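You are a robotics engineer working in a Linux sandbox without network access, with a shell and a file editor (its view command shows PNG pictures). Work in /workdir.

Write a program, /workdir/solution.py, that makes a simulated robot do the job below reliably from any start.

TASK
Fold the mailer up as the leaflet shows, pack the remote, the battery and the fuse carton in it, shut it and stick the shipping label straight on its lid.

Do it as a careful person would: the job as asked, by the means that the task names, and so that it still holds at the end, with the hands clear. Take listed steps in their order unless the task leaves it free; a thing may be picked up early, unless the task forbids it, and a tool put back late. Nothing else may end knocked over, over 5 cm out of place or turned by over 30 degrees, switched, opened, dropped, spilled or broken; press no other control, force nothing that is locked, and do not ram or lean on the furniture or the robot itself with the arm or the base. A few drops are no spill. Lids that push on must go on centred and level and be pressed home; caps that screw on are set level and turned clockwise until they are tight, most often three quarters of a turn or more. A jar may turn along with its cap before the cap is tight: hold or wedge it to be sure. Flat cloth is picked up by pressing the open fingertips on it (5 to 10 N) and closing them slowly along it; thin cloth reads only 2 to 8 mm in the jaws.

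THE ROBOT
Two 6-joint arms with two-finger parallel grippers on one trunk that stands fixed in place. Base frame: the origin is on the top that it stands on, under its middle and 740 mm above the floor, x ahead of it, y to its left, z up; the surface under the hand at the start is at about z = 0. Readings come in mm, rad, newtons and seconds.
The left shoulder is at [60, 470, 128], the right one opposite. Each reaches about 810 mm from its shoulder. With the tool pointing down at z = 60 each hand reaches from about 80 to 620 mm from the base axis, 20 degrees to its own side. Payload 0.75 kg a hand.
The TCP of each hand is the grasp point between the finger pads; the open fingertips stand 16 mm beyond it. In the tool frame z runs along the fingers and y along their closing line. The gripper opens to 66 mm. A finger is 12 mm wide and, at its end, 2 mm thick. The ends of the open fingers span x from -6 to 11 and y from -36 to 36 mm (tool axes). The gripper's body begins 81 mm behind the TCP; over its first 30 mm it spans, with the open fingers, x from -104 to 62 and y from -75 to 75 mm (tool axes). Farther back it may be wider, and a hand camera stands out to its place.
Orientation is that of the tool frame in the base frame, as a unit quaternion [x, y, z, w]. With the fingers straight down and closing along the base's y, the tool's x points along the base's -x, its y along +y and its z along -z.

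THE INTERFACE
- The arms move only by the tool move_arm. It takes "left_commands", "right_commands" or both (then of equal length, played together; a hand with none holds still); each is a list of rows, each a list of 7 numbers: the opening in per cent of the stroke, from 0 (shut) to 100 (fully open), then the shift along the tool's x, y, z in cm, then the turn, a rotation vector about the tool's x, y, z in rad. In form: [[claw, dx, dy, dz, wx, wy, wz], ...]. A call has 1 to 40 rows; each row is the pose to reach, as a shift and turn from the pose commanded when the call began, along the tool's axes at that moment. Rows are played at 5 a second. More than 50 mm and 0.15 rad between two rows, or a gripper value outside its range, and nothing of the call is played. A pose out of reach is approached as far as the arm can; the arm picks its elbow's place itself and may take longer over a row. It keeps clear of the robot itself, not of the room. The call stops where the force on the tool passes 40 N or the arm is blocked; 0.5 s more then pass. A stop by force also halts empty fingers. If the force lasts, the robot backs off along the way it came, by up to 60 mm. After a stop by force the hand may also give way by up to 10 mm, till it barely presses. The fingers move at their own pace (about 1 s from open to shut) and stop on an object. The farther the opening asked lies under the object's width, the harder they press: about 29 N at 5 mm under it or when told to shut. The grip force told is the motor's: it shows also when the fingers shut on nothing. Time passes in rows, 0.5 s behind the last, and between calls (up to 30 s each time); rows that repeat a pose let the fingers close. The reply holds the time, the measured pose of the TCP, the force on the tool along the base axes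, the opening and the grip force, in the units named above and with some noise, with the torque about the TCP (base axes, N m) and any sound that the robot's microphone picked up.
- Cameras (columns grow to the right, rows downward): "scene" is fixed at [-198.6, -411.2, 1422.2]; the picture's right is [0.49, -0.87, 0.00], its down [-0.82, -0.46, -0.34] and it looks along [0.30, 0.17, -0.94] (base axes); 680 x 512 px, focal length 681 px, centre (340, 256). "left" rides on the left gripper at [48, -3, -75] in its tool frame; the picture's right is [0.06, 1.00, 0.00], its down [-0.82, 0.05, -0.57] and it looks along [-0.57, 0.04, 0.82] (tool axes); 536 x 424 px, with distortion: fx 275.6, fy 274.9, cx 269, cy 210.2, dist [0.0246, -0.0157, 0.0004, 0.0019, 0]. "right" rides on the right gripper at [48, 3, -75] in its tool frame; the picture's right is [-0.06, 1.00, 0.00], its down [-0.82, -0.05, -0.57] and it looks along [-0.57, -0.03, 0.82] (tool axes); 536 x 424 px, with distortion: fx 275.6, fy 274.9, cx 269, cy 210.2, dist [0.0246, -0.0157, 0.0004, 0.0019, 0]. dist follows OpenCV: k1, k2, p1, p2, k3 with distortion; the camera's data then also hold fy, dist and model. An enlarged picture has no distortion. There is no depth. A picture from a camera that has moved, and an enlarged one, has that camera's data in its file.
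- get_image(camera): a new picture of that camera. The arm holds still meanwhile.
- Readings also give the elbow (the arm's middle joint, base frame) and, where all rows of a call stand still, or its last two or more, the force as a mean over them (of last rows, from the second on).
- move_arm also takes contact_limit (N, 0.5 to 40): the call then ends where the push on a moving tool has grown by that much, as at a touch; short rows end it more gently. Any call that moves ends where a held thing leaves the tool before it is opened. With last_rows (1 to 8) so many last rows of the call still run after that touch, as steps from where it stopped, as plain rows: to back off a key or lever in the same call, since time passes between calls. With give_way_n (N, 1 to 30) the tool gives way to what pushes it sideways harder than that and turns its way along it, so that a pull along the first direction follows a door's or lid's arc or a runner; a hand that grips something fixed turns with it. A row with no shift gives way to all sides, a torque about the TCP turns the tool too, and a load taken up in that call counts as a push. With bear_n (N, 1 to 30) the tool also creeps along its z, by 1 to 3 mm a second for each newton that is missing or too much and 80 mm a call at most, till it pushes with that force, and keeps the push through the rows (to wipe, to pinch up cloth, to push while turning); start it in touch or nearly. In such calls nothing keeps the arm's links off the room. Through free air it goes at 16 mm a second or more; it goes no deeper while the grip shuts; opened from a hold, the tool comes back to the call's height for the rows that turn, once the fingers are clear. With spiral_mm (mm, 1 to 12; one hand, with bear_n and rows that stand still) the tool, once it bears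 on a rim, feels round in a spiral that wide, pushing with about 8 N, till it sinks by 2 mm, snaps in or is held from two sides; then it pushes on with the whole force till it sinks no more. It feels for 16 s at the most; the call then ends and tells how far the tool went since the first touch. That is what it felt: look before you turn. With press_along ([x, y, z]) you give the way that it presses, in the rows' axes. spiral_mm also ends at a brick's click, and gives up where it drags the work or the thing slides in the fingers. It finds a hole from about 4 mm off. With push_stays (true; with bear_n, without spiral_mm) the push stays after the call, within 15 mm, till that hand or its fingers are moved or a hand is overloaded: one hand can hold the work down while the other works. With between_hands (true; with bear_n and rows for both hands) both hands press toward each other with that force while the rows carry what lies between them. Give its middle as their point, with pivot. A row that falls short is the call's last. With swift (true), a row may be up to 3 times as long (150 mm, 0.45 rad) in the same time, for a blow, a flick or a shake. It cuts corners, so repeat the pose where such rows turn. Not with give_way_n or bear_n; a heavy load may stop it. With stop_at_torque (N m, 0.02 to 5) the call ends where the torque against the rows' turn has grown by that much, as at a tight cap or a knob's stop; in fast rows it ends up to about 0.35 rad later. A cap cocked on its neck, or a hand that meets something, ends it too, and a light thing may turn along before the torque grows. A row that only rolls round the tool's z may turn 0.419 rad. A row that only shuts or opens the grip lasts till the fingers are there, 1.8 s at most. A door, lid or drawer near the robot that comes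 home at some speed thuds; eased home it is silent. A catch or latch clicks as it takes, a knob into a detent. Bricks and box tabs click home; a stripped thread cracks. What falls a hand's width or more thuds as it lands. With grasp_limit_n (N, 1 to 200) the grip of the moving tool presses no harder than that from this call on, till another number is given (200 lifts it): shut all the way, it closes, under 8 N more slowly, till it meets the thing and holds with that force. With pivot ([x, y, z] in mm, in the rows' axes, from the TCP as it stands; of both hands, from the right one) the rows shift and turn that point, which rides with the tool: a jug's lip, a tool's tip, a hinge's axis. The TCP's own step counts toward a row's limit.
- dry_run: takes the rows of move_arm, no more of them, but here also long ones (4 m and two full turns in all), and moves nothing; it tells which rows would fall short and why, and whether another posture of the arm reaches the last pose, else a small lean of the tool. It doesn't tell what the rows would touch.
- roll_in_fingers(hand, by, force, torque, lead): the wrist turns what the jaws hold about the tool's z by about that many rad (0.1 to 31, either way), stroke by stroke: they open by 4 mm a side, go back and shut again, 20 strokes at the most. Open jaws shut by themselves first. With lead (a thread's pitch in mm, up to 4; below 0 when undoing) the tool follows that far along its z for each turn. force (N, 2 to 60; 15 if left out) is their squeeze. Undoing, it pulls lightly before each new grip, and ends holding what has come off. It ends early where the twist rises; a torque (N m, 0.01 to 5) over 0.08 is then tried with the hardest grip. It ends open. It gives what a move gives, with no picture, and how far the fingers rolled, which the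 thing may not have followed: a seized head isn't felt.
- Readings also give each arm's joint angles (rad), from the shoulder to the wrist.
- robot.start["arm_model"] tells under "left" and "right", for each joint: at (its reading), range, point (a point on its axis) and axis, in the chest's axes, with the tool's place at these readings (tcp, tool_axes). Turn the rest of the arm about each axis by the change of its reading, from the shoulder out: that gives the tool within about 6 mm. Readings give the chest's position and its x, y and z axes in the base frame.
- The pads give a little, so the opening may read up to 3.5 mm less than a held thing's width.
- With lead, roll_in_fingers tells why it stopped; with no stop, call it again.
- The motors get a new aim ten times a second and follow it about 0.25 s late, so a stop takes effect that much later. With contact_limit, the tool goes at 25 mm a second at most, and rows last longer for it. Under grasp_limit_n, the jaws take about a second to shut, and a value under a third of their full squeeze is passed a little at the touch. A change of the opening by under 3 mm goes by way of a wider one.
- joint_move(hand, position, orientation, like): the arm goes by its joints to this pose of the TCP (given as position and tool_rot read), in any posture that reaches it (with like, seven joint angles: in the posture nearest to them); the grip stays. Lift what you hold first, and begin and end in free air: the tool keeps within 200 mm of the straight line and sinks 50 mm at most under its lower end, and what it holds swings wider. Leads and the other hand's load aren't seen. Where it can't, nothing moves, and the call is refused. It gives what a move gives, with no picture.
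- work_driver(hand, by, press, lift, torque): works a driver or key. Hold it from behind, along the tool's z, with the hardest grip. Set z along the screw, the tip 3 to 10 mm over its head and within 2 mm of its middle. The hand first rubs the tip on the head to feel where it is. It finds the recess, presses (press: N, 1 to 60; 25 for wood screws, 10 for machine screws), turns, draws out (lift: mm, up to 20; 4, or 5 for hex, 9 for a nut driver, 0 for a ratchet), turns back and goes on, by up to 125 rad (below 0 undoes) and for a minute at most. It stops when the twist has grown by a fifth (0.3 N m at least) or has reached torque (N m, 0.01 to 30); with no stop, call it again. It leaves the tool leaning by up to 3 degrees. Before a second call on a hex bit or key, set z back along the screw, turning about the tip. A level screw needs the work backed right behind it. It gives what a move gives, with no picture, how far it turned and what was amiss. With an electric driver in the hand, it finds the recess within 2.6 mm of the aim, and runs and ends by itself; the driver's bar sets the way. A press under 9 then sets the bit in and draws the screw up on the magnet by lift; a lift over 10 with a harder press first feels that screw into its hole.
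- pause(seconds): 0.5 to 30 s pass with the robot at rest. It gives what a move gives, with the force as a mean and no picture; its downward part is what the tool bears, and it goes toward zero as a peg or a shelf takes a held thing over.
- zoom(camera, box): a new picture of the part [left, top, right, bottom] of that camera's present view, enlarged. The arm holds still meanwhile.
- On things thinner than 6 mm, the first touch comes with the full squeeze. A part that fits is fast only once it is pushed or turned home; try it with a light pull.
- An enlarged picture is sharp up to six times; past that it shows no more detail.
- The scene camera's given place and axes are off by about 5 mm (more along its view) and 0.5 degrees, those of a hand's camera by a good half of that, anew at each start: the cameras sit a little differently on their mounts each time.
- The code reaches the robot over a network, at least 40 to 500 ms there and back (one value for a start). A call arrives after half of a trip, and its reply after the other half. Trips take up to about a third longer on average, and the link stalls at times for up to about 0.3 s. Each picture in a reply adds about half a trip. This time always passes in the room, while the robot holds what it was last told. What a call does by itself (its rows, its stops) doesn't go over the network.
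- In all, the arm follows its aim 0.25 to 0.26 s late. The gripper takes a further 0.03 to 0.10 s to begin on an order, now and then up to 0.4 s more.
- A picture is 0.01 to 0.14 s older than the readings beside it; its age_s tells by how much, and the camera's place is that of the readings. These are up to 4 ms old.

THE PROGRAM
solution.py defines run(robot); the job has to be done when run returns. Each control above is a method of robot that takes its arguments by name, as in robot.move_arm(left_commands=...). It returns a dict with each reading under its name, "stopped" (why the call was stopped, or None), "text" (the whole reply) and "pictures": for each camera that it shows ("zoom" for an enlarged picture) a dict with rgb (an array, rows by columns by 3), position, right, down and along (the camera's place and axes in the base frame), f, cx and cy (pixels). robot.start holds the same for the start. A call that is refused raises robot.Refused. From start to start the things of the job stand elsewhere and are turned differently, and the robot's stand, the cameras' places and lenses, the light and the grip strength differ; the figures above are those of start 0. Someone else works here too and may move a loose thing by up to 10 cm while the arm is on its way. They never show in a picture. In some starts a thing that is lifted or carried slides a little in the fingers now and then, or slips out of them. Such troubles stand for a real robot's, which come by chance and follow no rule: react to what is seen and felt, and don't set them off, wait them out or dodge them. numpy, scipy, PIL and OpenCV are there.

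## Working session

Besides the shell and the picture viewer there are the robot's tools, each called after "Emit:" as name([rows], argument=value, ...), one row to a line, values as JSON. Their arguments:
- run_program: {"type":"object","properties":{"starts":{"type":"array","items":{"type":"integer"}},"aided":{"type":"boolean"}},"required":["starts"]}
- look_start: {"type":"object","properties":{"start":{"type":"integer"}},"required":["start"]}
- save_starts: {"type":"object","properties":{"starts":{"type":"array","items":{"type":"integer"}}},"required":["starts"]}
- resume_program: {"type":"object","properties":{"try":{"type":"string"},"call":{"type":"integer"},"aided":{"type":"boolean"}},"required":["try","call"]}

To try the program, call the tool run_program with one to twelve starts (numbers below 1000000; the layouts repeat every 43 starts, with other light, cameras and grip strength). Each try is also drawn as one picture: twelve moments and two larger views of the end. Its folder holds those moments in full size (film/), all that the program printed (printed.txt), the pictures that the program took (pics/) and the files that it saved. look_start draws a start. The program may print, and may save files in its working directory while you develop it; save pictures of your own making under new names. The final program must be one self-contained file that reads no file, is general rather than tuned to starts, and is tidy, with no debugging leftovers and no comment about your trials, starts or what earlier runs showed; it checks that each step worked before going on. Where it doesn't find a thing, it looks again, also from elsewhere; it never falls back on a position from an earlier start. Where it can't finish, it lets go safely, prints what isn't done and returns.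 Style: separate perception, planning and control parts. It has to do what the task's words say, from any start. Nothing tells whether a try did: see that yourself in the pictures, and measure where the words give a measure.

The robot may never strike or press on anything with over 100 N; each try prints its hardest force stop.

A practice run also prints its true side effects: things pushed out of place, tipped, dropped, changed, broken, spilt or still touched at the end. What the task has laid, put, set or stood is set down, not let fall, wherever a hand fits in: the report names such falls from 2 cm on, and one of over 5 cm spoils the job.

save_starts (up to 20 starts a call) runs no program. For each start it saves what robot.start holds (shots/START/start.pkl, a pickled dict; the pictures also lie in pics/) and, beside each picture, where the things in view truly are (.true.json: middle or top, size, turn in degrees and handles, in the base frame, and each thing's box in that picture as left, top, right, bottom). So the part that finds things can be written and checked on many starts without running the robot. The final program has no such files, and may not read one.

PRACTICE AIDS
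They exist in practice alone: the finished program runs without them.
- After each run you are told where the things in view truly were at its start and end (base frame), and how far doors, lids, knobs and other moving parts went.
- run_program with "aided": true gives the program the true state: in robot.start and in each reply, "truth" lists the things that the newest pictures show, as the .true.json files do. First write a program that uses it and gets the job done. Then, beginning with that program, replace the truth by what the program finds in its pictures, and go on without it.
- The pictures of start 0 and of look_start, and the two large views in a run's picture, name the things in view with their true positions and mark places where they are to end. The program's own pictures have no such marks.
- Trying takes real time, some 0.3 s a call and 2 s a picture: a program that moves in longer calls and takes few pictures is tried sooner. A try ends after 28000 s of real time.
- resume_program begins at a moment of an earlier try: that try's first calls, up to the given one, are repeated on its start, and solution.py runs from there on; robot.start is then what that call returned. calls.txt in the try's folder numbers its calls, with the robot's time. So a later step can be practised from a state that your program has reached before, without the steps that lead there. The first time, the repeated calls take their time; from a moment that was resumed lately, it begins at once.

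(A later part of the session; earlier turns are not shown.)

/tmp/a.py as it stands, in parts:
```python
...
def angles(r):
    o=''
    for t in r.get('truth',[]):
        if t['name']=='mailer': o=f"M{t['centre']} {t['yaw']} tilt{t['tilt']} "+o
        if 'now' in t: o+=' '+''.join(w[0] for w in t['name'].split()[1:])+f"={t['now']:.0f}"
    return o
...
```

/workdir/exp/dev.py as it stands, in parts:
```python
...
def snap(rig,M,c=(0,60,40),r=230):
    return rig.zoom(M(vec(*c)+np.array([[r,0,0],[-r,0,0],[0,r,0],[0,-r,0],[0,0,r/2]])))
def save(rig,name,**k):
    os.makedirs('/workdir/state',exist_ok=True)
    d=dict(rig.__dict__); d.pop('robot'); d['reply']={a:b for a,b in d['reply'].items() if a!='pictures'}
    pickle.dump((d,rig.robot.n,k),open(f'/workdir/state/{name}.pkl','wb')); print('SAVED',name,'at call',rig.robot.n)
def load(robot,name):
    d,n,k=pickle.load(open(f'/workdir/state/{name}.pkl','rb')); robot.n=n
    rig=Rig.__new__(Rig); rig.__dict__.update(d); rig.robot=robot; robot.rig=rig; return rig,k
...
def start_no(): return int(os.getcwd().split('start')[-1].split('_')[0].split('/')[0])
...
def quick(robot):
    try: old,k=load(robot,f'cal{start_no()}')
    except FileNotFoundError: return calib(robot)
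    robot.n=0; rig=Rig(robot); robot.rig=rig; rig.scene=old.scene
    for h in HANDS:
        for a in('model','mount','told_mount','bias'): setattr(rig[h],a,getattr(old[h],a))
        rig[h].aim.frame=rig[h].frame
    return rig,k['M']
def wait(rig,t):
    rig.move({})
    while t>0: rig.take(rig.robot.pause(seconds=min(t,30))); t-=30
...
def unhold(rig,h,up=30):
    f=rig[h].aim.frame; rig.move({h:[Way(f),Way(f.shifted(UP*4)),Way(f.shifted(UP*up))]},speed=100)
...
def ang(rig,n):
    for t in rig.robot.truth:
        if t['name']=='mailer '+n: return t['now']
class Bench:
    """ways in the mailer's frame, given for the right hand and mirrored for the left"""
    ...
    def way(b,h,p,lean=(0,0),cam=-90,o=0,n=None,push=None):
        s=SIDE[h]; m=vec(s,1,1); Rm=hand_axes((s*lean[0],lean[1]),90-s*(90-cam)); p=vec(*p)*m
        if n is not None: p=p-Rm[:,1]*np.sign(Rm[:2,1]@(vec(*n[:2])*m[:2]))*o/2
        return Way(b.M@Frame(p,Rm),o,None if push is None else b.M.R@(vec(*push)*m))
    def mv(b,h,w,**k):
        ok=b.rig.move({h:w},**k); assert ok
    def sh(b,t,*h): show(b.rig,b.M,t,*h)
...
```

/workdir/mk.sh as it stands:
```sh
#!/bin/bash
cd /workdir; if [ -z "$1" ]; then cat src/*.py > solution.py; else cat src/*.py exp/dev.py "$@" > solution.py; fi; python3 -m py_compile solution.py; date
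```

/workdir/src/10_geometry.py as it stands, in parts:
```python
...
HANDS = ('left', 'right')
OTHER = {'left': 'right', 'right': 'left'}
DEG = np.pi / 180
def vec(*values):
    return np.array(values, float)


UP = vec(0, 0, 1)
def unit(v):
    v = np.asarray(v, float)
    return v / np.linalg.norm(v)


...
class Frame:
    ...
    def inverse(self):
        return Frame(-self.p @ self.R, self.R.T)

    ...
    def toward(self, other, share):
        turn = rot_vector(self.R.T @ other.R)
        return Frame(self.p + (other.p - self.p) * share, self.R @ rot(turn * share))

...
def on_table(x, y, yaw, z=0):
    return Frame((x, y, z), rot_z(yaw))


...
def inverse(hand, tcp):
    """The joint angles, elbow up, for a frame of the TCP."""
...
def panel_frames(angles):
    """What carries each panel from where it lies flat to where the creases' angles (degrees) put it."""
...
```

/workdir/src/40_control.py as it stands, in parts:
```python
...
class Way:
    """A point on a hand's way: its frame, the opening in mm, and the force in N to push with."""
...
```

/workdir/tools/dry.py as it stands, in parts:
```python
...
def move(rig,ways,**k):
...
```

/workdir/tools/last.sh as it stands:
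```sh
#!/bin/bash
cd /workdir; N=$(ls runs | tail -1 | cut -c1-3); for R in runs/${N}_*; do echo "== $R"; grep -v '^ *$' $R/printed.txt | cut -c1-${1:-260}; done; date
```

Emit:
run_program(starts=[22,65,108], aided=true)

```text
start 22: the program ran to its end; ended at 16 s after 7 calls; force stops 0; side effects: return mailer is still touched; picture: runs/017_start22/film.png
truly, at the start (base frame, mm): mailer middle [288.0, 51.0, 2.0], turned -89.0 degrees; remote middle [536.0, 276.0, 8.0], turned 75.0 degrees; mailer inside top [292.0, 51.0, 3.0], turned -89.0 degrees; battery middle [314.0, 396.0, 8.0], turned -126.0 degrees; fuse carton middle [160.0, 280.0, 8.0], turned -49.0 degrees; shipping label middle [275.0, -359.0, 75.0], turned -71.0 degrees; mailer right back ear middle [384.0, -69.0, 2.0], turned to 0.0 degrees (shut 90.0, open 0.0); mailer right outer wall middle [291.0, -83.0, 2.0], turned to -0.0 degrees (shut 90.0, open 0.0); mailer right wall top middle [292.0, -122.0, 2.0], turned to 0.0 degrees (shut 90.0, open 0.0); mailer back wall middle [383.0, 53.0, 2.0], turned to -0.0 degrees (shut 90.0, open 0.0); mailer right inner wall middle [293.0, -160.0, 2.0], turned to 0.0 degrees (shut 90.0, open 0.0); mailer right lid wing middle [478.0, -59.0, 2.0], turned to 0.0 degrees (shut 90.0, open 0.0); mailer right front ear middle [198.0, -72.0, 2.0], turned to -0.0 degrees (shut 90.0, open 0.0); mailer lid middle [476.0, 55.0, 2.0], turned to -0.0 degrees (shut 90.0, open 0.0); mailer front wall middle [194.0, 49.0, 2.0], turned to 0.0 degrees (shut 90.0, open 0.0); mailer left inner wall middle [284.0, 262.0, 2.0], turned to 0.0 degrees (shut 90.0, open 0.0)
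truly, at the end (base frame, mm): mailer middle [289.0, 50.0, 2.0], turned -89.0 degrees; remote middle [536.0, 276.0, 8.0], turned 75.0 degrees; mailer inside top [293.0, 50.0, 3.0], turned -89.0 degrees; battery middle [314.0, 396.0, 8.0], turned -126.0 degrees; fuse carton middle [160.0, 280.0, 8.0], turned -49.0 degrees; shipping label middle [275.0, -359.0, 75.0], turned -71.0 degrees; mailer front wall middle [195.0, 48.0, 3.0], turned to 2.4 degrees (shut 90.0, open 0.0); mailer back wall middle [384.0, 52.0, 2.0], turned to 0.0 degrees (shut 90.0, open 0.0); mailer right outer wall middle [292.0, -84.0, 2.0], turned to 0.0 degrees (shut 90.0, open 0.0); mailer right front ear middle [199.0, -73.0, 3.0], turned to 0.0 degrees (shut 90.0, open 0.0); mailer right back ear middle [385.0, -69.0, 2.0], turned to 0.0 degrees (shut 90.0, open 0.0); mailer right wall top middle [293.0, -123.0, 2.0], turned to -0.0 degrees (shut 90.0, open 0.0); mailer left outer wall middle [286.0, 184.0, 2.0], turned to 0.0 degrees (shut 90.0, open 0.0); mailer left back ear middle [380.0, 173.0, 2.0], turned to 0.0 degrees (shut 90.0, open 0.0); mailer left front ear middle [194.0, 169.0, 3.0], turned to 0.0 degrees (shut 90.0, open 0.0); mailer lid middle [477.0, 54.0, 2.0], turned to -0.0 degrees (shut 90.0, open 0.0)
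truly, parts that move: mailer right back ear turns from 90 (shut) to 0 (open) degrees: 0 at the start, 0 to 0 on the way, 0 at the end; mailer right outer wall turns from 90 (shut) to 0 (open) degrees: -0 at the start, -0 to -0 on the way, 0 at the end; mailer right wall top turns from 90 (shut) to 0 (open) degrees: 0 at the start, 0 to 0 on the way, -0 at the end; mailer back wall turns from 90 (shut) to 0 (open) degrees: -0 at the start, -0 to -0 on the way, 0 at the end; mailer right inner wall turns from 90 (shut) to 0 (open) degrees: 0 at the start, 0 to 0 on the way, 0 at the end; mailer right lid wing turns from 90 (shut) to 0 (open) degrees: 0 at the start, 0 to 0 on the way, 0 at the end; mailer right front ear turns from 90 (shut) to 0 (open) degrees: -0 at the start, -0 to -0 on the way, 0 at the end; mailer lid turns from 90 (shut) to 0 (open) degrees: -0 at the start, -0 to -0 on the way, -0 at the end
#5 edge: r[ 31.6 -96.4  5.8] e[ 1.6 -0.4 0.1] F[ 7 -13  5] w66 | M[289, 50, 2] -89 t0
#6 lift: r[ 36.5 -55.7 49.4] e[ 6.5 11.7 -14. ] F[ 3 0 -3] w66 | M[289, 50, 2] -89 t0 fw=2
#7 let: r[ 30.2 -71.2 62.9] e[ 0.2 0.3 -6.3] F[ 1 -1 -3] w66 | M[289, 50, 2] -89 t0 fw=2
ASSERT a=now(b,'front wall',20); assert a>10
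real 29 s

start 65: the program ran to its end; ended at 66 s after 28 calls; force stops 0; side effects: return mailer is still touched; picture: runs/017_start65/film.png
truly, at the start (base frame, mm): mailer middle [288.0, 51.0, 2.0], turned -89.0 degrees; remote middle [536.0, 276.0, 8.0], turned 75.0 degrees; mailer inside top [292.0, 51.0, 3.0], turned -89.0 degrees; battery middle [314.0, 396.0, 8.0], turned -126.0 degrees; fuse carton middle [160.0, 280.0, 8.0], turned -49.0 degrees; shipping label middle [275.0, -359.0, 75.0], turned -71.0 degrees; mailer right back ear middle [384.0, -69.0, 2.0], turned to 0.0 degrees (shut 90.0, open 0.0); mailer right outer wall middle [291.0, -83.0, 2.0], turned to -0.0 degrees (shut 90.0, open 0.0); mailer back wall middle [383.0, 53.0, 2.0], turned to -0.0 degrees (shut 90.0, open 0.0); mailer right wall top middle [292.0, -122.0, 2.0], turned to 0.0 degrees (shut 90.0, open 0.0); mailer right lid wing middle [478.0, -59.0, 2.0], turned to 0.0 degrees (shut 90.0, open 0.0); mailer right inner wall middle [293.0, -160.0, 2.0], turned to 0.0 degrees (shut 90.0, open 0.0); mailer lid middle [476.0, 55.0, 2.0], turned to -0.0 degrees (shut 90.0, open 0.0); mailer right front ear middle [198.0, -72.0, 2.0], turned to -0.0 degrees (shut 90.0, open 0.0); mailer front wall middle [194.0, 49.0, 2.0], turned to 0.0 degrees (shut 90.0, open 0.0); mailer left back ear middle [379.0, 174.0, 2.0], turned to 0.0 degrees (shut 90.0, open 0.0)
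truly, at the end (base frame, mm): mailer middle [294.0, 49.0, 2.0], turned -87.0 degrees; remote middle [536.0, 276.0, 8.0], turned 75.0 degrees; mailer inside top [298.0, 49.0, 3.0], turned -87.0 degrees; battery middle [314.0, 396.0, 8.0], turned -126.0 degrees; fuse carton middle [160.0, 280.0, 8.0], turned -49.0 degrees; shipping label middle [275.0, -359.0, 75.0], turned -71.0 degrees; mailer left outer wall middle [286.0, 183.0, 2.0], turned to 0.0 degrees (shut 90.0, open 0.0); mailer left wall top middle [284.0, 222.0, 2.0], turned to -0.0 degrees (shut 90.0, open 0.0); mailer left front ear middle [220.0, 166.0, 35.0], turned to 0.0 degrees (shut 90.0, open 0.0); mailer left back ear middle [380.0, 176.0, 2.0], turned to 0.0 degrees (shut 90.0, open 0.0); mailer left inner wall middle [282.0, 260.0, 2.0], turned to -0.0 degrees (shut 90.0, open 0.0); mailer front wall middle [226.0, 45.0, 36.0], turned to 75.4 degrees (shut 90.0, open 0.0); mailer right front ear middle [234.0, -76.0, 35.0], turned to 0.0 degrees (shut 90.0, open 0.0); mailer back wall middle [389.0, 55.0, 2.0], turned to 0.0 degrees (shut 90.0, open 0.0); mailer right wall top middle [304.0, -123.0, 2.0], turned to -0.0 degrees (shut 90.0, open 0.0); mailer right outer wall middle [302.0, -85.0, 2.0], turned to 0.0 degrees (shut 90.0, open 0.0)
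truly, parts that move: mailer right back ear turns from 90 (shut) to 0 (open) degrees: 0 at the start, 0 to 0 on the way, -0 at the end; mailer right outer wall turns from 90 (shut) to 0 (open) degrees: -0 at the start, -0 to 0.6 on the way, 0 at the end; mailer back wall turns from 90 (shut) to 0 (open) degrees: -0 at the start, -0 to -0 on the way, 0 at the end; mailer right wall top turns from 90 (shut) to 0 (open) degrees: 0 at the start, 0 to 0 on the way, -0 at the end; mailer right lid wing turns from 90 (shut) to 0 (open) degrees: 0 at the start, 0 to 0 on the way, 0 at the end; mailer right inner wall turns from 90 (shut) to 0 (open) degrees: 0 at the start, 0 to 0 on the way, -0 at the end; mailer lid turns from 90 (shut) to 0 (open) degrees: -0 at the start, -0 to -0 on the way, 0 at the end; mailer right front ear turns from 90 (shut) to 0 (open) degrees: -0 at the start, -0 to -0 on the way, 0 at the end
-86 t0 fw=130
#15 rest: r[ 74.8 -53.6 60.2] e[-0.2 -0.1 -3.7] F[-8 2 0] w66 | M[295, 48, 2] -86 t0 fw=75
SAVED front65 at call 16
#23 edge: r[103.6 89.3  9.1] e[-3.4 -3.5 3.4] F[-6 13 8] w66 | M[295, 49, 2] -87 t0
#24 lift: r[110.3 35.9 34.3] e[ 3.3 -6.3 -17.8] F[-7 3 -1] w66 | M[294, 49, 2] -87 t0
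#27 let: r[107.2 40.3 52.9] e[ 0.2 -2.7 -4.6] F[-1 -2 -3] w66 | M[294, 49, 2] -87 t0 fw=75
#28 rest: | M[294, 49, 2] -87 t0 fw=75
ASSERT les['back']=now(b,'back wall',35); b.sh('rest'); assert a>15
real 134 s

start 108: the program ran to its end; ended at 60 s after 28 calls; force stops 0; side effects: return mailer is still touched; picture: runs/017_start108/film.png
truly, at the start (base frame, mm): mailer middle [288.0, 51.0, 2.0], turned -89.0 degrees; remote middle [536.0, 276.0, 8.0], turned 75.0 degrees; mailer inside top [292.0, 51.0, 3.0], turned -89.0 degrees; battery middle [314.0, 396.0, 8.0], turned -126.0 degrees; fuse carton middle [160.0, 280.0, 8.0], turned -49.0 degrees; mailer right back ear middle [384.0, -69.0, 2.0], turned to 0.0 degrees (shut 90.0, open 0.0); mailer right outer wall middle [291.0, -83.0, 2.0], turned to -0.0 degrees (shut 90.0, open 0.0); mailer right wall top middle [292.0, -122.0, 2.0], turned to 0.0 degrees (shut 90.0, open 0.0); mailer back wall middle [383.0, 53.0, 2.0], turned to -0.0 degrees (shut 90.0, open 0.0); mailer right inner wall middle [293.0, -160.0, 2.0], turned to 0.0 degrees (shut 90.0, open 0.0); mailer right lid wing middle [478.0, -59.0, 2.0], turned to 0.0 degrees (shut 90.0, open 0.0); mailer right front ear middle [198.0, -72.0, 2.0], turned to -0.0 degrees (shut 90.0, open 0.0); mailer lid middle [476.0, 55.0, 2.0], turned to -0.0 degrees (shut 90.0, open 0.0); mailer front wall middle [194.0, 49.0, 2.0], turned to 0.0 degrees (shut 90.0, open 0.0); mailer left inner wall middle [284.0, 262.0, 2.0], turned to 0.0 degrees (shut 90.0, open 0.0); mailer left wall top middle [285.0, 224.0, 2.0], turned to 0.0 degrees (shut 90.0, open 0.0)
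truly, at the end (base frame, mm): mailer middle [297.0, 48.0, 2.0], turned -85.0 degrees; remote middle [536.0, 276.0, 8.0], turned 75.0 degrees; mailer inside top [301.0, 48.0, 3.0], turned -85.0 degrees; battery middle [314.0, 396.0, 8.0], turned -126.0 degrees; fuse carton middle [160.0, 280.0, 8.0], turned -49.0 degrees; shipping label middle [275.0, -359.0, 75.0], turned -71.0 degrees; mailer left outer wall middle [285.0, 181.0, 2.0], turned to 0.0 degrees (shut 90.0, open 0.0); mailer left wall top middle [281.0, 220.0, 2.0], turned to -0.0 degrees (shut 90.0, open 0.0); mailer left front ear middle [218.0, 163.0, 35.0], turned to 0.0 degrees (shut 90.0, open 0.0); mailer left back ear middle [379.0, 177.0, 2.0], turned to 0.1 degrees (shut 90.0, open 0.0); mailer left inner wall middle [278.0, 258.0, 2.0], turned to -0.0 degrees (shut 90.0, open 0.0); mailer right front ear middle [240.0, -79.0, 35.0], turned to 0.0 degrees (shut 90.0, open 0.0); mailer front wall middle [229.0, 42.0, 36.0], turned to 75.5 degrees (shut 90.0, open 0.0); mailer back wall middle [391.0, 57.0, 2.0], turned to 0.0 degrees (shut 90.0, open 0.0); mailer right wall top middle [312.0, -124.0, 2.0], turned to -0.0 degrees (shut 90.0, open 0.0); mailer right outer wall middle [309.0, -85.0, 2.0], turned to 0.0 degrees (shut 90.0, open 0.0)
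truly, parts that move: mailer right back ear turns from 90 (shut) to 0 (open) degrees: 0 at the start, 0 to 0 on the way, -0 at the end; mailer right outer wall turns from 90 (shut) to 0 (open) degrees: -0 at the start, -0 to 0.1 on the way, 0 at the end; mailer right wall top turns from 90 (shut) to 0 (open) degrees: 0 at the start, 0 to 0 on the way, -0 at the end; mailer back wall turns from 90 (shut) to 0 (open) degrees: -0 at the start, -0 to 0.1 on the way, 0 at the end; mailer right inner wall turns from 90 (shut) to 0 (open) degrees: 0 at the start, 0 to 0 on the way, -0 at the end; mailer right lid wing turns from 90 (shut) to 0 (open) degrees: 0 at the start, 0 to 0 on the way, 0 at the end; mailer right front ear turns from 90 (shut) to 0 (open) degrees: -0 at the start, -0 to -0 on the way, 0 at the end; mailer lid turns from 90 (shut) to 0 (open) degrees: -0 at the start, -0.1 to -0 on the way, -0 at the end

#15 rest: r[ 76. -53.7 59.9] e[ 1. -0.3 -4.1] F[-9 2 -1] w66 | M[298, 48, 2] -84 t0 fw=76
SAVED front108 at call 16
#23 edge: r[103.1 88.1  8.7] e[-3.9 -4.7 2.9] F[-6 11 10] w66 | M[297, 48, 2] -85 t0 fw=76
#24 lift: r[111.2 35.  34.9] e[ 4.2 -7.1 -17.2] F[-8 4 -1] w66 | M[297, 48, 2] -85 t0 fw=76
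#27 let: r[107.7 41.6 52.9] e[ 0.7 -1.5 -4.6] F[ 1 -1 -3] w66 | M[297, 48, 2] -85 t0 fw=76
#28 rest: | M[297, 48, 2] -85 t0 fw=76
ASSERT les['back']=now(b,'back wall',35); b.sh('rest'); assert a>15
real 119 s
```

```bash
cd /workdir && tools/last.sh | sed -n 7,40p; ls runs/017_start65/film runs/017_start65/pics
```

```text
SAVED front108 at call 16
#23 edge: r[103.1 88.1  8.7] e[-3.9 -4.7 2.9] F[-6 11 10] w66 | M[297, 48, 2] -85 t0 fw=76
#24 lift: r[111.2 35.  34.9] e[ 4.2 -7.1 -17.2] F[-8 4 -1] w66 | M[297, 48, 2] -85 t0 fw=76
#27 let: r[107.7 41.6 52.9] e[ 0.7 -1.5 -4.6] F[ 1 -1 -3] w66 | M[297, 48, 2] -85 t0 fw=76
#28 rest: | M[297, 48, 2] -85 t0 fw=76
ASSERT les['back']=now(b,'back wall',35); b.sh('rest'); assert a>15
real 119 s
== runs/017_start22
#5 edge: r[ 31.6 -96.4  5.8] e[ 1.6 -0.4 0.1] F[ 7 -13  5] w66 | M[289, 50, 2] -89 t0
#6 lift: r[ 36.5 -55.7 49.4] e[ 6.5 11.7 -14. ] F[ 3 0 -3] w66 | M[289, 50, 2] -89 t0 fw=2
#7 let: r[ 30.2 -71.2 62.9] e[ 0.2 0.3 -6.3] F[ 1 -1 -3] w66 | M[289, 50, 2] -89 t0 fw=2
ASSERT a=now(b,'front wall',20); assert a>10
real 29 s
== runs/017_start65
#5 edge: r[ 31.2 -93.9  5.5] e[ 1.2 2.1 -0.3] F[ 10 -17  8] w66 | M[289, 50, 2] -89 t0
#6 lift: r[ 31.9 -75.1 50.5] e[ 1.9 -7.7 -12.9] F[ 6 -13  2] w66 | M[291, 50, 2] -89 t0 fw=40
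#7 let: r[ 28.5 -71.7 63.5] e[-1.5 -0.3 -5.7] F[ 1 0 -3] w66 | M[291, 50, 2] -89 t0 fw=15
#12 over: r[70.6 14.5 51.8] e[-4.4 -2.7 5.4] F[ 6 -6 3] w66 | M[295, 48, 2] -86 t0 fw=130
#15 rest: r[ 74.8 -53.6 60.2] e[-0.2 -0.1 -3.7] F[-8 2 0] w66 | M[295, 48, 2] -86 t0 fw=75
SAVED front65 at call 16
#23 edge: r[103.6 89.3  9.1] e[-3.4 -3.5 3.4] F[-6 13 8] w66 | M[295, 49, 2] -87 t0
#24 lift: r[110.3 35.9 34.3] e[ 3.3 -6.3 -17.8] F[-7 3 -1] w66 | M[294, 49, 2] -87 t0
#27 let: r[107.2 40.3 52.9] e[ 0.2 -2.7 -4.6] F[-1 -2 -3] w66 | M[294, 49, 2] -87 t0 fw=75
#28 rest: | M[294, 49, 2] -87 t0 fw=75
ASSERT les['back']=now(b,'back wall',35); b.sh('rest'); assert a>15
real 134 s
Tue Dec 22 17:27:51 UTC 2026
runs/017_start65/film:
00_0s.png
01_7s.png
02_13s.png
03_19s.png
04_25s.png
05_30s.png
06_37s.png
07_48s.png
08_53s.png
09_58s.png
10_64s.png
11_66s.png

runs/017_start65/pics:
000_left.json
000_left.png
000_right.json
000_right.png
000_scene.json
000_scene.png
028_right.json
028_right.png
```

View /workdir/runs/017_start65/film.png

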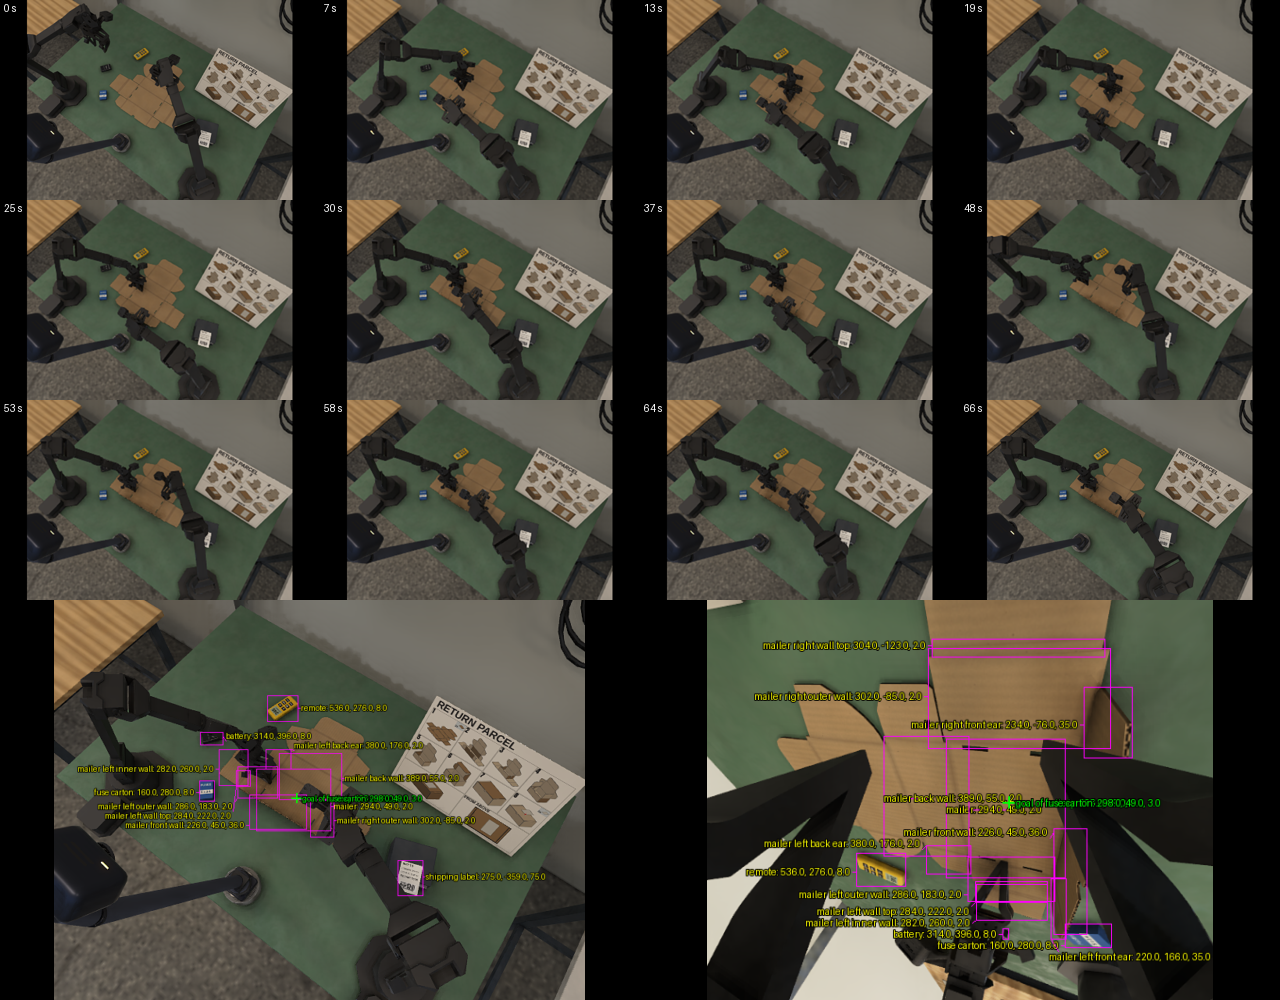

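```bash
cd /workdir
cat > exp/e11.py <<'EOF'
DRY=False
NAMES={'front':'front wall','back':'back wall','lid':'lid','tuck':'tuck flap'}
for s_,w_ in((1,'right'),(-1,'left')):
    for k_,n_ in(('outer','outer wall'),('rim','wall top'),('inner','inner wall'),('back ear','back ear'),('front ear','front ear'),('wing','lid wing')): NAMES[k_,s_]=w_+' '+n_
def truth_pose(rig):
    for t in rig.robot.truth:
        if t['name']=='mailer': return on_table(*t['centre'][:2],t['yaw']*DEG)
def track(b,guess={}):
    b.angles.update(guess)
    if DRY: return
    for k in range(2):
        T=truth_pose(b.rig)
        if T is not None: b.M=T@b.off
        for n,w in NAMES.items():
            if ang(b.rig,w) is not None: b.angles[n]=ang(b.rig,w)
        if T is not None and all(ang(b.rig,NAMES[n]) is not None for n in guess): break
        if k==0: snap(b.rig,b.M)
def on(name,pt,angles,push=(0,0,0)):
    F=panel_frames(angles)[name]; return F(pt),F.R@vec(*push)
def hold(b,h,u,v,lean,cam,o=0,f=25,z=20):
    P=lambda z,push=None:b.way(h,(u,v,z),lean,cam,o,push=push)
    b.mv(h,[P(z),P(15)],learn=.4); b.mv(h,[P(2.5),P(2.5,(0,0,-f/2)),P(2.5,(0,0,-f))],speed=50)
def work(b,h,ways,share=.5,**k):
    o=OTHER[h]; down=b.rig[o].aim.push*UP
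    assert b.rig.move({h:ways,o:[Way(None,None,down-(0 if w.push is None else share*w.push*(1,1,0))) for w in ways]},**k)
def lift(b,h,name,hinge,pt,n,cam,top,N,T,side=(0,0),gap=6,t=0):
    n=unit(vec(*n,0)); e=vec(*pt,0); lean=n[:2]*10+side
    W=lambda p,push=None:b.way(h,p,lean,cam,66,n,push)
    b.mv(h,[W(e+n*gap+UP*20),W(e+n*gap+UP*10)],learn=.4)
    work(b,h,[W(e+n*gap,-5*UP),W(e,-5*UP),W(e-n,-N*n-5*UP)],.4,speed=30); b.sh('edge',h)
    r=np.linalg.norm(on(name,e,{hinge:60})[0]-e)
    work(b,h,[W(*on(name,e-n+UP*.2,{hinge:a},-N*n+UP*T*min(1,a/12))) for a in (100/r,350/r,*np.linspace(10,top,int(top/9)))],.4,speed=50); b.sh('lift',h)
    if t: wait(b.rig,t)
    work(b,h,[W(on(name,e+n*14,{hinge:top})[0])],speed=80)
def slide(b,x,y,yaw,f=7):
    rig=b.rig; A=b.M; B=on_table(x,y,yaw*DEG)
    P=lambda h,z,push=None:b.way(h,(140,0,z),(10,0),-90,0,push=push)
    rig.move({h:[P(h,40),P(h,15)] for h in HANDS},learn=.4)
    rig.move({h:[P(h,2.5),P(h,2.5,(0,0,-f))] for h in HANDS},speed=50)
    W={}
    for h in HANDS:
        loc=A.inverse()@rig[h].aim.frame; d=unit((B@loc).p-(A@loc).p)
        W[h]=[Way(A.toward(B,k)@loc,0,d*f*.4-UP*f) for k in(.02,.5,1)]+[Way(B@loc,0,-UP*f)]
    rig.move(W,speed=60); b.M=B; b.sh('slid',L,R)
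    rig.move({h:[P(h,2.5),P(h,40)] for h in HANDS}); track(b)
def front_wall(b,top):
    rig=b.rig
    rig.move({R:[b.way(R,(150,-80,90),(15,0),-45,66),b.way(R,(50,-136,50),(0,-10),0,66,(0,-1))],L:[b.way(L,(80,20,60),(20,22)),b.way(L,(0,20,50),(20,28))]})
    hold(b,L,-50,25,(20,28),-90,f=27)
    lift(b,R,'front','front',(50,-129.5),(0,-1),0,55,17,4.5)
    track(b,{'front':22}); assert b.angles['front']>10
    def A(a,T=0,o=66):
        p,f=on('front',(50,-115,0),{'front':a},(0,0,T)); return b.way(R,p,(0,-22),0,o,(0,-1),f)
    b.mv(R,[b.way(R,(50,-138,z),(0,-22),0,66,(0,-1)) for z in (55,6)]); b.angles['front']=0
    work(b,R,[A(6)]+[A(x,min(5.5,x/10),np.interp(x,(60,100),(66,36))) for x in np.linspace(25,top,8)],speed=80); b.sh('over',R); wait(rig,12)
    work(b,R,[A(x,0,40) for x in np.linspace(top-20,75,4)])
    b.mv(R,b.way(R,(50,-80,100),(0,-22),0,40,(0,-1))); track(b,{'front':88}); b.sh('rest',R)
def back_wall(b,top):
    rig=b.rig; unhold(rig,L,20); n=(.34,.94)
    rig.move({R:[b.way(R,(190,0,130),(15,0),-20,66),b.way(R,(110,240,60),(3,10),-20,66,n)],L:b.way(L,(-20,10,25),(25,0),-90)})
    hold(b,L,-20,0,(25,-5),-90)
    lift(b,R,('wing',1),'back',(105,231.5),n,-20,40,10,2.3,t=2)
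    track(b,{'back':18}); b.sh('let'); assert b.angles['back']>8
    def A(a,T=0):
        p,f=on(('wing',1),(103,215,0),{'back':a},(0,0,T)); return b.way(R,p,(14,20),-20,66,n,f)
    unhold(rig,L,20)
    rig.move({R:[b.way(R,(110,245,z),(14,20),-20,66,n) for z in (110,15)],L:b.way(L,(205,10,25),(20,0),0,66)})
    hold(b,L,205,10,(20,0),0,66); b.angles['back']=0
    work(b,R,[A(8)]+[A(x,min(2,x/25)) for x in np.linspace(25,top,10)],speed=120); b.sh('over',R); snap(rig,b.M); wait(rig,12)
    work(b,R,[A(x) for x in np.linspace(top-15,80,4)])
    b.mv(R,b.way(R,(185,92,190),(14,20),-20,66,n)); track(b,{'back':88}); b.sh('rest',R)
def keep(b,tag): save(b.rig,f'{tag}{start_no()}',b={k:v for k,v in b.__dict__.items() if k!='rig'})
def again(robot,tag):
    rig,k=load(robot,f'{tag}{start_no()}'); b=Bench(rig,None); b.__dict__.update(k['b']); return b
def fresh(robot):
    rig,M=quick(robot); b=Bench(rig,M); b.var=(start_no()-22)//43; b.off=on_table(288,51,-89*DEG).inverse()@M; return b
def main(robot):
    b=fresh(robot); slide(b,250,10,-90)
    front_wall(b,(138,143,148)[b.var]); keep(b,'front')
    back_wall(b,(138,143,148)[b.var]); snap(b.rig,b.M); keep(b,'walls')
EOF
./mk.sh exp/e11.py && python3 tools/dry.py 22
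```

```text
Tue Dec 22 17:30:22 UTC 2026
#16 hold: b.mv(h,[P(z),P(15)],learn=.4); b.mv(h,[P(2.5),P(2. ->  l:front -5
#20 unhold: f=rig[h].aim.frame; rig.move({h:[Way(f),Way(f.shif ->  l:front -5
#21 back_wall: rig.move({R:[b.way(R,(110,245,z),(14,20),-20,66,n) ->  rq2 0.19..0.75 r:lid -1 r:('wing', 1) -1
real 1 s
sim time 73
```

```bash
cd /workdir && sed -i 's/hold(b,L,-20,0,(25,-5),-90)/hold(b,L,-24,10,(25,2),-90)/; s/(14,20)/(22,18)/g; s/for z in (110,15)/for z in (90,15)/' exp/e11.py && ./mk.sh exp/e11.py && python3 tools/dry.py 22
```

```text
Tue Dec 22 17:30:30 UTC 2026
#21 back_wall: rig.move({R:[b.way(R,(110,245,z),(22,18),-20,66,n) ->  r:lid -1 r:('wing', 1) -1
real 0 s
sim time 73
```

Emit:
run_program(starts=[22,65,108], aided=true)

```text
start 22: the program ran to its end; ended at 63 s after 27 calls; force stops 0; side effects: return mailer is still touched; picture: runs/018_start22/film.png
truly, at the start (base frame, mm): mailer middle [288.0, 51.0, 2.0], turned -89.0 degrees; remote middle [536.0, 276.0, 8.0], turned 75.0 degrees; mailer inside top [292.0, 51.0, 3.0], turned -89.0 degrees; battery middle [314.0, 396.0, 8.0], turned -126.0 degrees; fuse carton middle [160.0, 280.0, 8.0], turned -49.0 degrees; shipping label middle [275.0, -359.0, 75.0], turned -71.0 degrees; mailer right back ear middle [384.0, -69.0, 2.0], turned to 0.0 degrees (shut 90.0, open 0.0); mailer right outer wall middle [291.0, -83.0, 2.0], turned to -0.0 degrees (shut 90.0, open 0.0); mailer right wall top middle [292.0, -122.0, 2.0], turned to 0.0 degrees (shut 90.0, open 0.0); mailer back wall middle [383.0, 53.0, 2.0], turned to -0.0 degrees (shut 90.0, open 0.0); mailer right inner wall middle [293.0, -160.0, 2.0], turned to 0.0 degrees (shut 90.0, open 0.0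); mailer right lid wing middle [478.0, -59.0, 2.0], turned to 0.0 degrees (shut 90.0, open 0.0); mailer right front ear middle [198.0, -72.0, 2.0], turned to -0.0 degrees (shut 90.0, open 0.0); mailer lid middle [476.0, 55.0, 2.0], turned to -0.0 degrees (shut 90.0, open 0.0); mailer front wall middle [194.0, 49.0, 2.0], turned to 0.0 degrees (shut 90.0, open 0.0); mailer left inner wall middle [284.0, 262.0, 2.0], turned to 0.0 degrees (shut 90.0, open 0.0)
truly, at the end (base frame, mm): mailer middle [261.0, 22.0, 2.0], turned -90.0 degrees; remote middle [536.0, 276.0, 8.0], turned 75.0 degrees; mailer inside top [265.0, 22.0, 3.0], turned -90.0 degrees; battery middle [314.0, 396.0, 8.0], turned -126.0 degrees; fuse carton middle [160.0, 280.0, 8.0], turned -49.0 degrees; mailer back wall middle [356.0, 22.0, 2.0], turned to 0.0 degrees (shut 90.0, open 0.0); mailer front wall middle [197.0, 22.0, 36.0], turned to 81.4 degrees (shut 90.0, open 0.0); mailer right outer wall middle [261.0, -112.0, 2.0], turned to 0.1 degrees (shut 90.0, open 0.0); mailer right back ear middle [354.0, -99.0, 2.0], turned to 0.0 degrees (shut 90.0, open 0.0); mailer right front ear middle [196.0, -99.0, 35.0], turned to -0.9 degrees (shut 90.0, open 0.0); mailer right lid wing middle [448.0, -91.0, 2.0], turned to 0.6 degrees (shut 90.0, open 0.0); mailer left outer wall middle [261.0, 156.0, 2.0], turned to 0.0 degrees (shut 90.0, open 0.0); mailer right wall top middle [261.0, -151.0, 2.0], turned to 0.2 degrees (shut 90.0, open 0.0); mailer left back ear middle [354.0, 144.0, 2.0], turned to 0.0 degrees (shut 90.0, open 0.0); mailer left front ear middle [196.0, 144.0, 35.0], turned to -0.9 degrees (shut 90.0, open 0.0); mailer lid middle [448.0, 22.0, 2.0], turned to 0.2 degrees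 (shut 90.0, open 0.0)
truly, parts that move: mailer right back ear turns from 90 (shut) to 0 (open) degrees: 0 at the start, 0 to 0 on the way, 0 at the end; mailer right outer wall turns from 90 (shut) to 0 (open) degrees: -0 at the start, -0 to 0.1 on the way, 0.1 at the end; mailer right wall top turns from 90 (shut) to 0 (open) degrees: 0 at the start, 0 to 0.2 on the way, 0.2 at the end; mailer back wall turns from 90 (shut) to 0 (open) degrees: -0 at the start, -0 to -0 on the way, 0 at the end; mailer right inner wall turns from 90 (shut) to 0 (open) degrees: 0 at the start, 0 to 0 on the way, 0 at the end; mailer right lid wing turns from 90 (shut) to 0 (open) degrees: 0 at the start, 0 to 0.6 on the way, 0.6 at the end; mailer right front ear turns from 90 (shut) to 0 (open) degrees: -0 at the start, -4.9 to -0 on the way, -0.9 at the end; mailer lid turns from 90 (shut) to 0 (open) degrees: -0 at the start, -0 to 0.2 on the way, 0.2 at the end
 r[51.4 -4.1 45.6] e[ 1.4 -2.4 -1.3] F[ 8 -9 4] w36 | M[261, 22, 2] -90 t0 fw=137 rfe=-3
#17 rest: r[ 50.3 -63.1 104.1] e[-0.7 -1.6 -3.4] F[ 0 0 -3] w40 | M[261, 22, 2] -90 t0 fw=81
SAVED front22 at call 17
#23 edge: r[ 92.7 199.9  5.5] e[-0.8 -0.1 -0.2] F[-4 16 2] w66 | M[261, 22, 2] -90 t0 fw=81
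#24 lift: r[ 82. 142.1 109.1] e[-11.5 -18.6 -7.4] F[-3 4 0] w66 | M[261, 22, 2] -90 t0 fw=81
#27 let: | M[261, 22, 2] -90 t0 fw=81
ASSERT track(b,{'back':18}); b.sh('let'); assert b.angles['back']>8
real 125 s

start 65: the program ran to its end; ended at 68 s after 27 calls; force stops 0; side effects: return mailer is still touched; picture: runs/018_start65/film.png
truly, at the start (base frame, mm): mailer middle [288.0, 51.0, 2.0], turned -89.0 degrees; remote middle [536.0, 276.0, 8.0], turned 75.0 degrees; mailer inside top [292.0, 51.0, 3.0], turned -89.0 degrees; battery middle [314.0, 396.0, 8.0], turned -126.0 degrees; fuse carton middle [160.0, 280.0, 8.0], turned -49.0 degrees; shipping label middle [275.0, -359.0, 75.0], turned -71.0 degrees; mailer right back ear middle [384.0, -69.0, 2.0], turned to 0.0 degrees (shut 90.0, open 0.0); mailer right outer wall middle [291.0, -83.0, 2.0], turned to -0.0 degrees (shut 90.0, open 0.0); mailer back wall middle [383.0, 53.0, 2.0], turned to -0.0 degrees (shut 90.0, open 0.0); mailer right wall top middle [292.0, -122.0, 2.0], turned to 0.0 degrees (shut 90.0, open 0.0); mailer right lid wing middle [478.0, -59.0, 2.0], turned to 0.0 degrees (shut 90.0, open 0.0); mailer right inner wall middle [293.0, -160.0, 2.0], turned to 0.0 degrees (shut 90.0, open 0.0); mailer lid middle [476.0, 55.0, 2.0], turned to -0.0 degrees (shut 90.0, open 0.0); mailer right front ear middle [198.0, -72.0, 2.0], turned to -0.0 degrees (shut 90.0, open 0.0); mailer front wall middle [194.0, 49.0, 2.0], turned to 0.0 degrees (shut 90.0, open 0.0); mailer left back ear middle [379.0, 174.0, 2.0], turned to 0.0 degrees (shut 90.0, open 0.0)
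truly, at the end (base frame, mm): mailer middle [263.0, 19.0, 2.0], turned -90.0 degrees; remote middle [536.0, 276.0, 8.0], turned 75.0 degrees; mailer inside top [267.0, 19.0, 3.0], turned -90.0 degrees; battery middle [314.0, 396.0, 8.0], turned -126.0 degrees; fuse carton middle [160.0, 280.0, 8.0], turned -49.0 degrees; shipping label middle [275.0, -359.0, 75.0], turned -71.0 degrees; mailer back wall middle [358.0, 19.0, 2.0], turned to 0.4 degrees (shut 90.0, open 0.0); mailer front wall middle [200.0, 19.0, 37.0], turned to 83.1 degrees (shut 90.0, open 0.0); mailer right outer wall middle [263.0, -115.0, 2.0], turned to 0.0 degrees (shut 90.0, open 0.0); mailer right back ear middle [356.0, -102.0, 2.0], turned to 0.1 degrees (shut 90.0, open 0.0); mailer right front ear middle [200.0, -102.0, 35.0], turned to -0.6 degrees (shut 90.0, open 0.0); mailer right lid wing middle [450.0, -94.0, 2.0], turned to 0.4 degrees (shut 90.0, open 0.0); mailer left outer wall middle [263.0, 153.0, 2.0], turned to 0.0 degrees (shut 90.0, open 0.0); mailer right wall top middle [263.0, -154.0, 2.0], turned to 0.2 degrees (shut 90.0, open 0.0); mailer left back ear middle [356.0, 140.0, 2.0], turned to 0.0 degrees (shut 90.0, open 0.0); mailer left front ear middle [200.0, 141.0, 35.0], turned to -0.6 degrees (shut 90.0, open 0.0)
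truly, parts that move: mailer right back ear turns from 90 (shut) to 0 (open) degrees: 0 at the start, 0 to 0.1 on the way, 0.1 at the end; mailer right outer wall turns from 90 (shut) to 0 (open) degrees: -0 at the start, -0 to -0 on the way, 0 at the end; mailer back wall turns from 90 (shut) to 0 (open) degrees: -0 at the start, -0 to 0.5 on the way, 0.4 at the end; mailer right wall top turns from 90 (shut) to 0 (open) degrees: 0 at the start, 0 to 0.2 on the way, 0.2 at the end; mailer right lid wing turns from 90 (shut) to 0 (open) degrees: 0 at the start, 0 to 0.4 on the way, 0.4 at the end; mailer right inner wall turns from 90 (shut) to 0 (open) degrees: 0 at the start, 0 to 0 on the way, -0 at the end; mailer lid turns from 90 (shut) to 0 (open) degrees: -0 at the start, -0.7 to -0 on the way, -0.7 at the end; mailer right front ear turns from 90 (shut) to 0 (open) degrees: -0 at the start, -10.1 to -0 on the way, -0.6 at the end
r[49.4 0.4 45. ] e[-0.6 -1.2 1.9] F[ 5 -7 8] w37 | M[263, 19, 2] -90 t0 fw=139 lfe=-6 rfe=-6
#17 rest: r[ 48.7 -60.7 105.4] e[-0.3 0.8 -2.1] F[ 1 0 -4] w40 | M[263, 19, 2] -90 t0 fw=83
SAVED front65 at call 17
#23 edge: r[ 94.6 201.4  5.7] e[1. 1.4 0. ] F[-5 21 4] w66 | M[263, 19, 2] -90 t0 fw=83
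#24 lift: r[ 82.7 144.6 108.2] e[-10.8 -16.1 -8.3] F[-9 9 1] w66 | M[263, 19, 2] -90 t0 fw=83
#27 let: | M[263, 19, 2] -90 t0 fw=83
ASSERT track(b,{'back':18}); b.sh('let'); assert b.angles['back']>8
real 132 s

start 108: the program ran to its end; ended at 63 s after 27 calls; force stops 0; side effects: return mailer is still touched; picture: runs/018_start108/film.png
truly, at the start (base frame, mm): mailer middle [288.0, 51.0, 2.0], turned -89.0 degrees; remote middle [536.0, 276.0, 8.0], turned 75.0 degrees; mailer inside top [292.0, 51.0, 3.0], turned -89.0 degrees; battery middle [314.0, 396.0, 8.0], turned -126.0 degrees; fuse carton middle [160.0, 280.0, 8.0], turned -49.0 degrees; mailer right back ear middle [384.0, -69.0, 2.0], turned to 0.0 degrees (shut 90.0, open 0.0); mailer right outer wall middle [291.0, -83.0, 2.0], turned to -0.0 degrees (shut 90.0, open 0.0); mailer right wall top middle [292.0, -122.0, 2.0], turned to 0.0 degrees (shut 90.0, open 0.0); mailer back wall middle [383.0, 53.0, 2.0], turned to -0.0 degrees (shut 90.0, open 0.0); mailer right inner wall middle [293.0, -160.0, 2.0], turned to 0.0 degrees (shut 90.0, open 0.0); mailer right lid wing middle [478.0, -59.0, 2.0], turned to 0.0 degrees (shut 90.0, open 0.0); mailer right front ear middle [198.0, -72.0, 2.0], turned to -0.0 degrees (shut 90.0, open 0.0); mailer lid middle [476.0, 55.0, 2.0], turned to -0.0 degrees (shut 90.0, open 0.0); mailer front wall middle [194.0, 49.0, 2.0], turned to 0.0 degrees (shut 90.0, open 0.0); mailer left inner wall middle [284.0, 262.0, 2.0], turned to 0.0 degrees (shut 90.0, open 0.0); mailer left wall top middle [285.0, 224.0, 2.0], turned to 0.0 degrees (shut 90.0, open 0.0)
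truly, at the end (base frame, mm): mailer middle [263.0, 18.0, 2.0], turned -90.0 degrees; remote middle [536.0, 276.0, 8.0], turned 75.0 degrees; mailer inside top [267.0, 19.0, 3.0], turned -90.0 degrees; battery middle [314.0, 396.0, 8.0], turned -126.0 degrees; fuse carton middle [160.0, 280.0, 8.0], turned -49.0 degrees; shipping label middle [275.0, -359.0, 75.0], turned -71.0 degrees; mailer front wall middle [201.0, 18.0, 37.0], turned to 85.3 degrees (shut 90.0, open 0.0); mailer back wall middle [358.0, 19.0, 2.0], turned to 0.0 degrees (shut 90.0, open 0.0); mailer right outer wall middle [264.0, -116.0, 2.0], turned to 0.0 degrees (shut 90.0, open 0.0); mailer right back ear middle [357.0, -102.0, 2.0], turned to 0.0 degrees (shut 90.0, open 0.0); mailer right front ear middle [199.0, -103.0, 35.0], turned to -7.3 degrees (shut 90.0, open 0.0); mailer right lid wing middle [451.0, -93.0, 4.0], turned to 0.9 degrees (shut 90.0, open 0.0); mailer left outer wall middle [262.0, 152.0, 2.0], turned to 0.0 degrees (shut 90.0, open 0.0); mailer right wall top middle [264.0, -154.0, 2.0], turned to 0.2 degrees (shut 90.0, open 0.0); mailer left back ear middle [355.0, 141.0, 2.0], turned to 0.0 degrees (shut 90.0, open 0.0); mailer left front ear middle [197.0, 139.0, 35.0], turned to -7.3 degrees (shut 90.0, open 0.0)
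truly, parts that move: mailer right back ear turns from 90 (shut) to 0 (open) degrees: 0 at the start, 0 to 0 on the way, 0 at the end; mailer right outer wall turns from 90 (shut) to 0 (open) degrees: -0 at the start, -0 to -0 on the way, 0 at the end; mailer right wall top turns from 90 (shut) to 0 (open) degrees: 0 at the start, 0 to 0.2 on the way, 0.2 at the end; mailer back wall turns from 90 (shut) to 0 (open) degrees: -0 at the start, -0 to -0 on the way, 0 at the end; mailer right inner wall turns from 90 (shut) to 0 (open) degrees: 0 at the start, 0 to 0 on the way, -0 at the end; mailer right lid wing turns from 90 (shut) to 0 (open) degrees: 0 at the start, 0 to 0.9 on the way, 0.9 at the end; mailer right front ear turns from 90 (shut) to 0 (open) degrees: -0 at the start, -19 to -0 on the way, -7.3 at the end; mailer lid turns from 90 (shut) to 0 (open) degrees: -0 at the start, -0 to 1.6 on the way, 1.6 at the end
, 2] -89 t0 fw=142 lfe=-11 rfe=-11
#17 rest: r[ 50.3 -62.2 103.5] e[ 0.3 -0.8 -4. ] F[ 0 -1 -5] w40 | M[263, 19, 2] -89 t0 fw=85 rfe=-7
SAVED front108 at call 17
#23 edge: r[ 95.1 202.3  5.4] e[ 1.6 2.3 -0.3] F[-4 19 3] w66 | M[263, 18, 2] -89 t0 fw=85 rfe=-7
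#24 lift: r[ 81.9 144. 107. ] e[-11.6 -16.7 -9.5] F[-10 10  0] w66 | M[263, 18, 2] -90 t0 fw=85 lfe=-7 l=2 rfe=-7
#27 let: | M[263, 18, 2] -90 t0 fw=85 lfe=-7 l=2 rfe=-7
ASSERT track(b,{'back':18}); b.sh('let'); assert b.angles['back']>8
real 127 s
```

```bash
cd /workdir && tools/last.sh | grep -v -e SAVED -e ASSERT -e real -e '#2[347]'
```

```text
== runs/018_start108
#3 slid: l[-142.4  1.5  2. ] e[-2.4 1.5 -0.5] F[-2 0 2] w0 r[139.4  1.8  1.8] e[-0.6 1.8 -0.7] F[-4 4 8] w0 | M[261, 21, 2] -89 t0
#9 edge: r[ 52.1 -95.3  5.9] e[2.1 0.7 0.2] F[ 12 -17  7] w66 | M[261, 18, 2] -89 t0
#10 lift: r[ 52. -67.1 61.8] e[ 2.  0.4 -1.7] F[ 3 -13  6] w66 | M[263, 19, 2] -89 t0 fw=52
#13 over: r[51.7 1. 42.3] e[ 1.7 -3.4 3.1] F[ 8 -8 13] w36 | M[263, 19, 2] -89 t0 fw=142 lfe=-11 rfe=-11
#17 rest: r[ 50.3 -62.2 103.5] e[ 0.3 -0.8 -4. ] F[ 0 -1 -5] w40 | M[263, 19, 2] -89 t0 fw=85 rfe=-7
== runs/018_start22
#3 slid: l[-141.7  3.2  1.9] e[-1.7 3.2 -0.6] F[0 4 4] w0 r[138.6  3.  3.1] e[-1.4 3.  0.6] F[-4 3 7] w0 | M[261, 22, 2] -90 t0
#9 edge: r[ 50.8 -96.8  6.1] e[ 0.8 -0.8 0.3] F[ 11 -20  6] w66 | M[260, 21, 2] -90 t0
#10 lift: r[ 51.1 -65.2 65.2] e[1.1 2.2 1.8] F[ 3 -9 6] w66 | M[261, 21, 2] -90 t0 fw=56
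#13 over: r[51.4 -4.1 45.6] e[ 1.4 -2.4 -1.3] F[ 8 -9 4] w36 | M[261, 22, 2] -90 t0 fw=137 rfe=-3
#17 rest: r[ 50.3 -63.1 104.1] e[-0.7 -1.6 -3.4] F[ 0 0 -3] w40 | M[261, 22, 2] -90 t0 fw=81
== runs/018_start65
#3 slid: l[-142.4  1.4  1.7] e[-2.4 1.4 -0.8] F[0 2 3] w0 r[139.3  1.9  2. ] e[-0.7 1.9 -0.5] F[-3 3 8] w0 | M[261, 22, 2] -90 t0
#9 edge: r[ 50.3 -94.6  5.7] e[ 0.3 1.4 -0.1] F[ 8 -17 11] w66 | M[261, 20, 2] -90 t0
#10 lift: r[ 50.4 -66.4 60.8] e[ 0.4 1.1 -2.6] F[ 3 -13  7] w66 | M[263, 20, 2] -90 t0 fw=52
#13 over: r[49.4 0.4 45. ] e[-0.6 -1.2 1.9] F[ 5 -7 8] w37 | M[263, 19, 2] -90 t0 fw=139 lfe=-6 rfe=-6
#17 rest: r[ 48.7 -60.7 105.4] e[-0.3 0.8 -2.1] F[ 1 0 -4] w40 | M[263, 19, 2] -90 t0 fw=83
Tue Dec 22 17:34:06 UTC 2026
```

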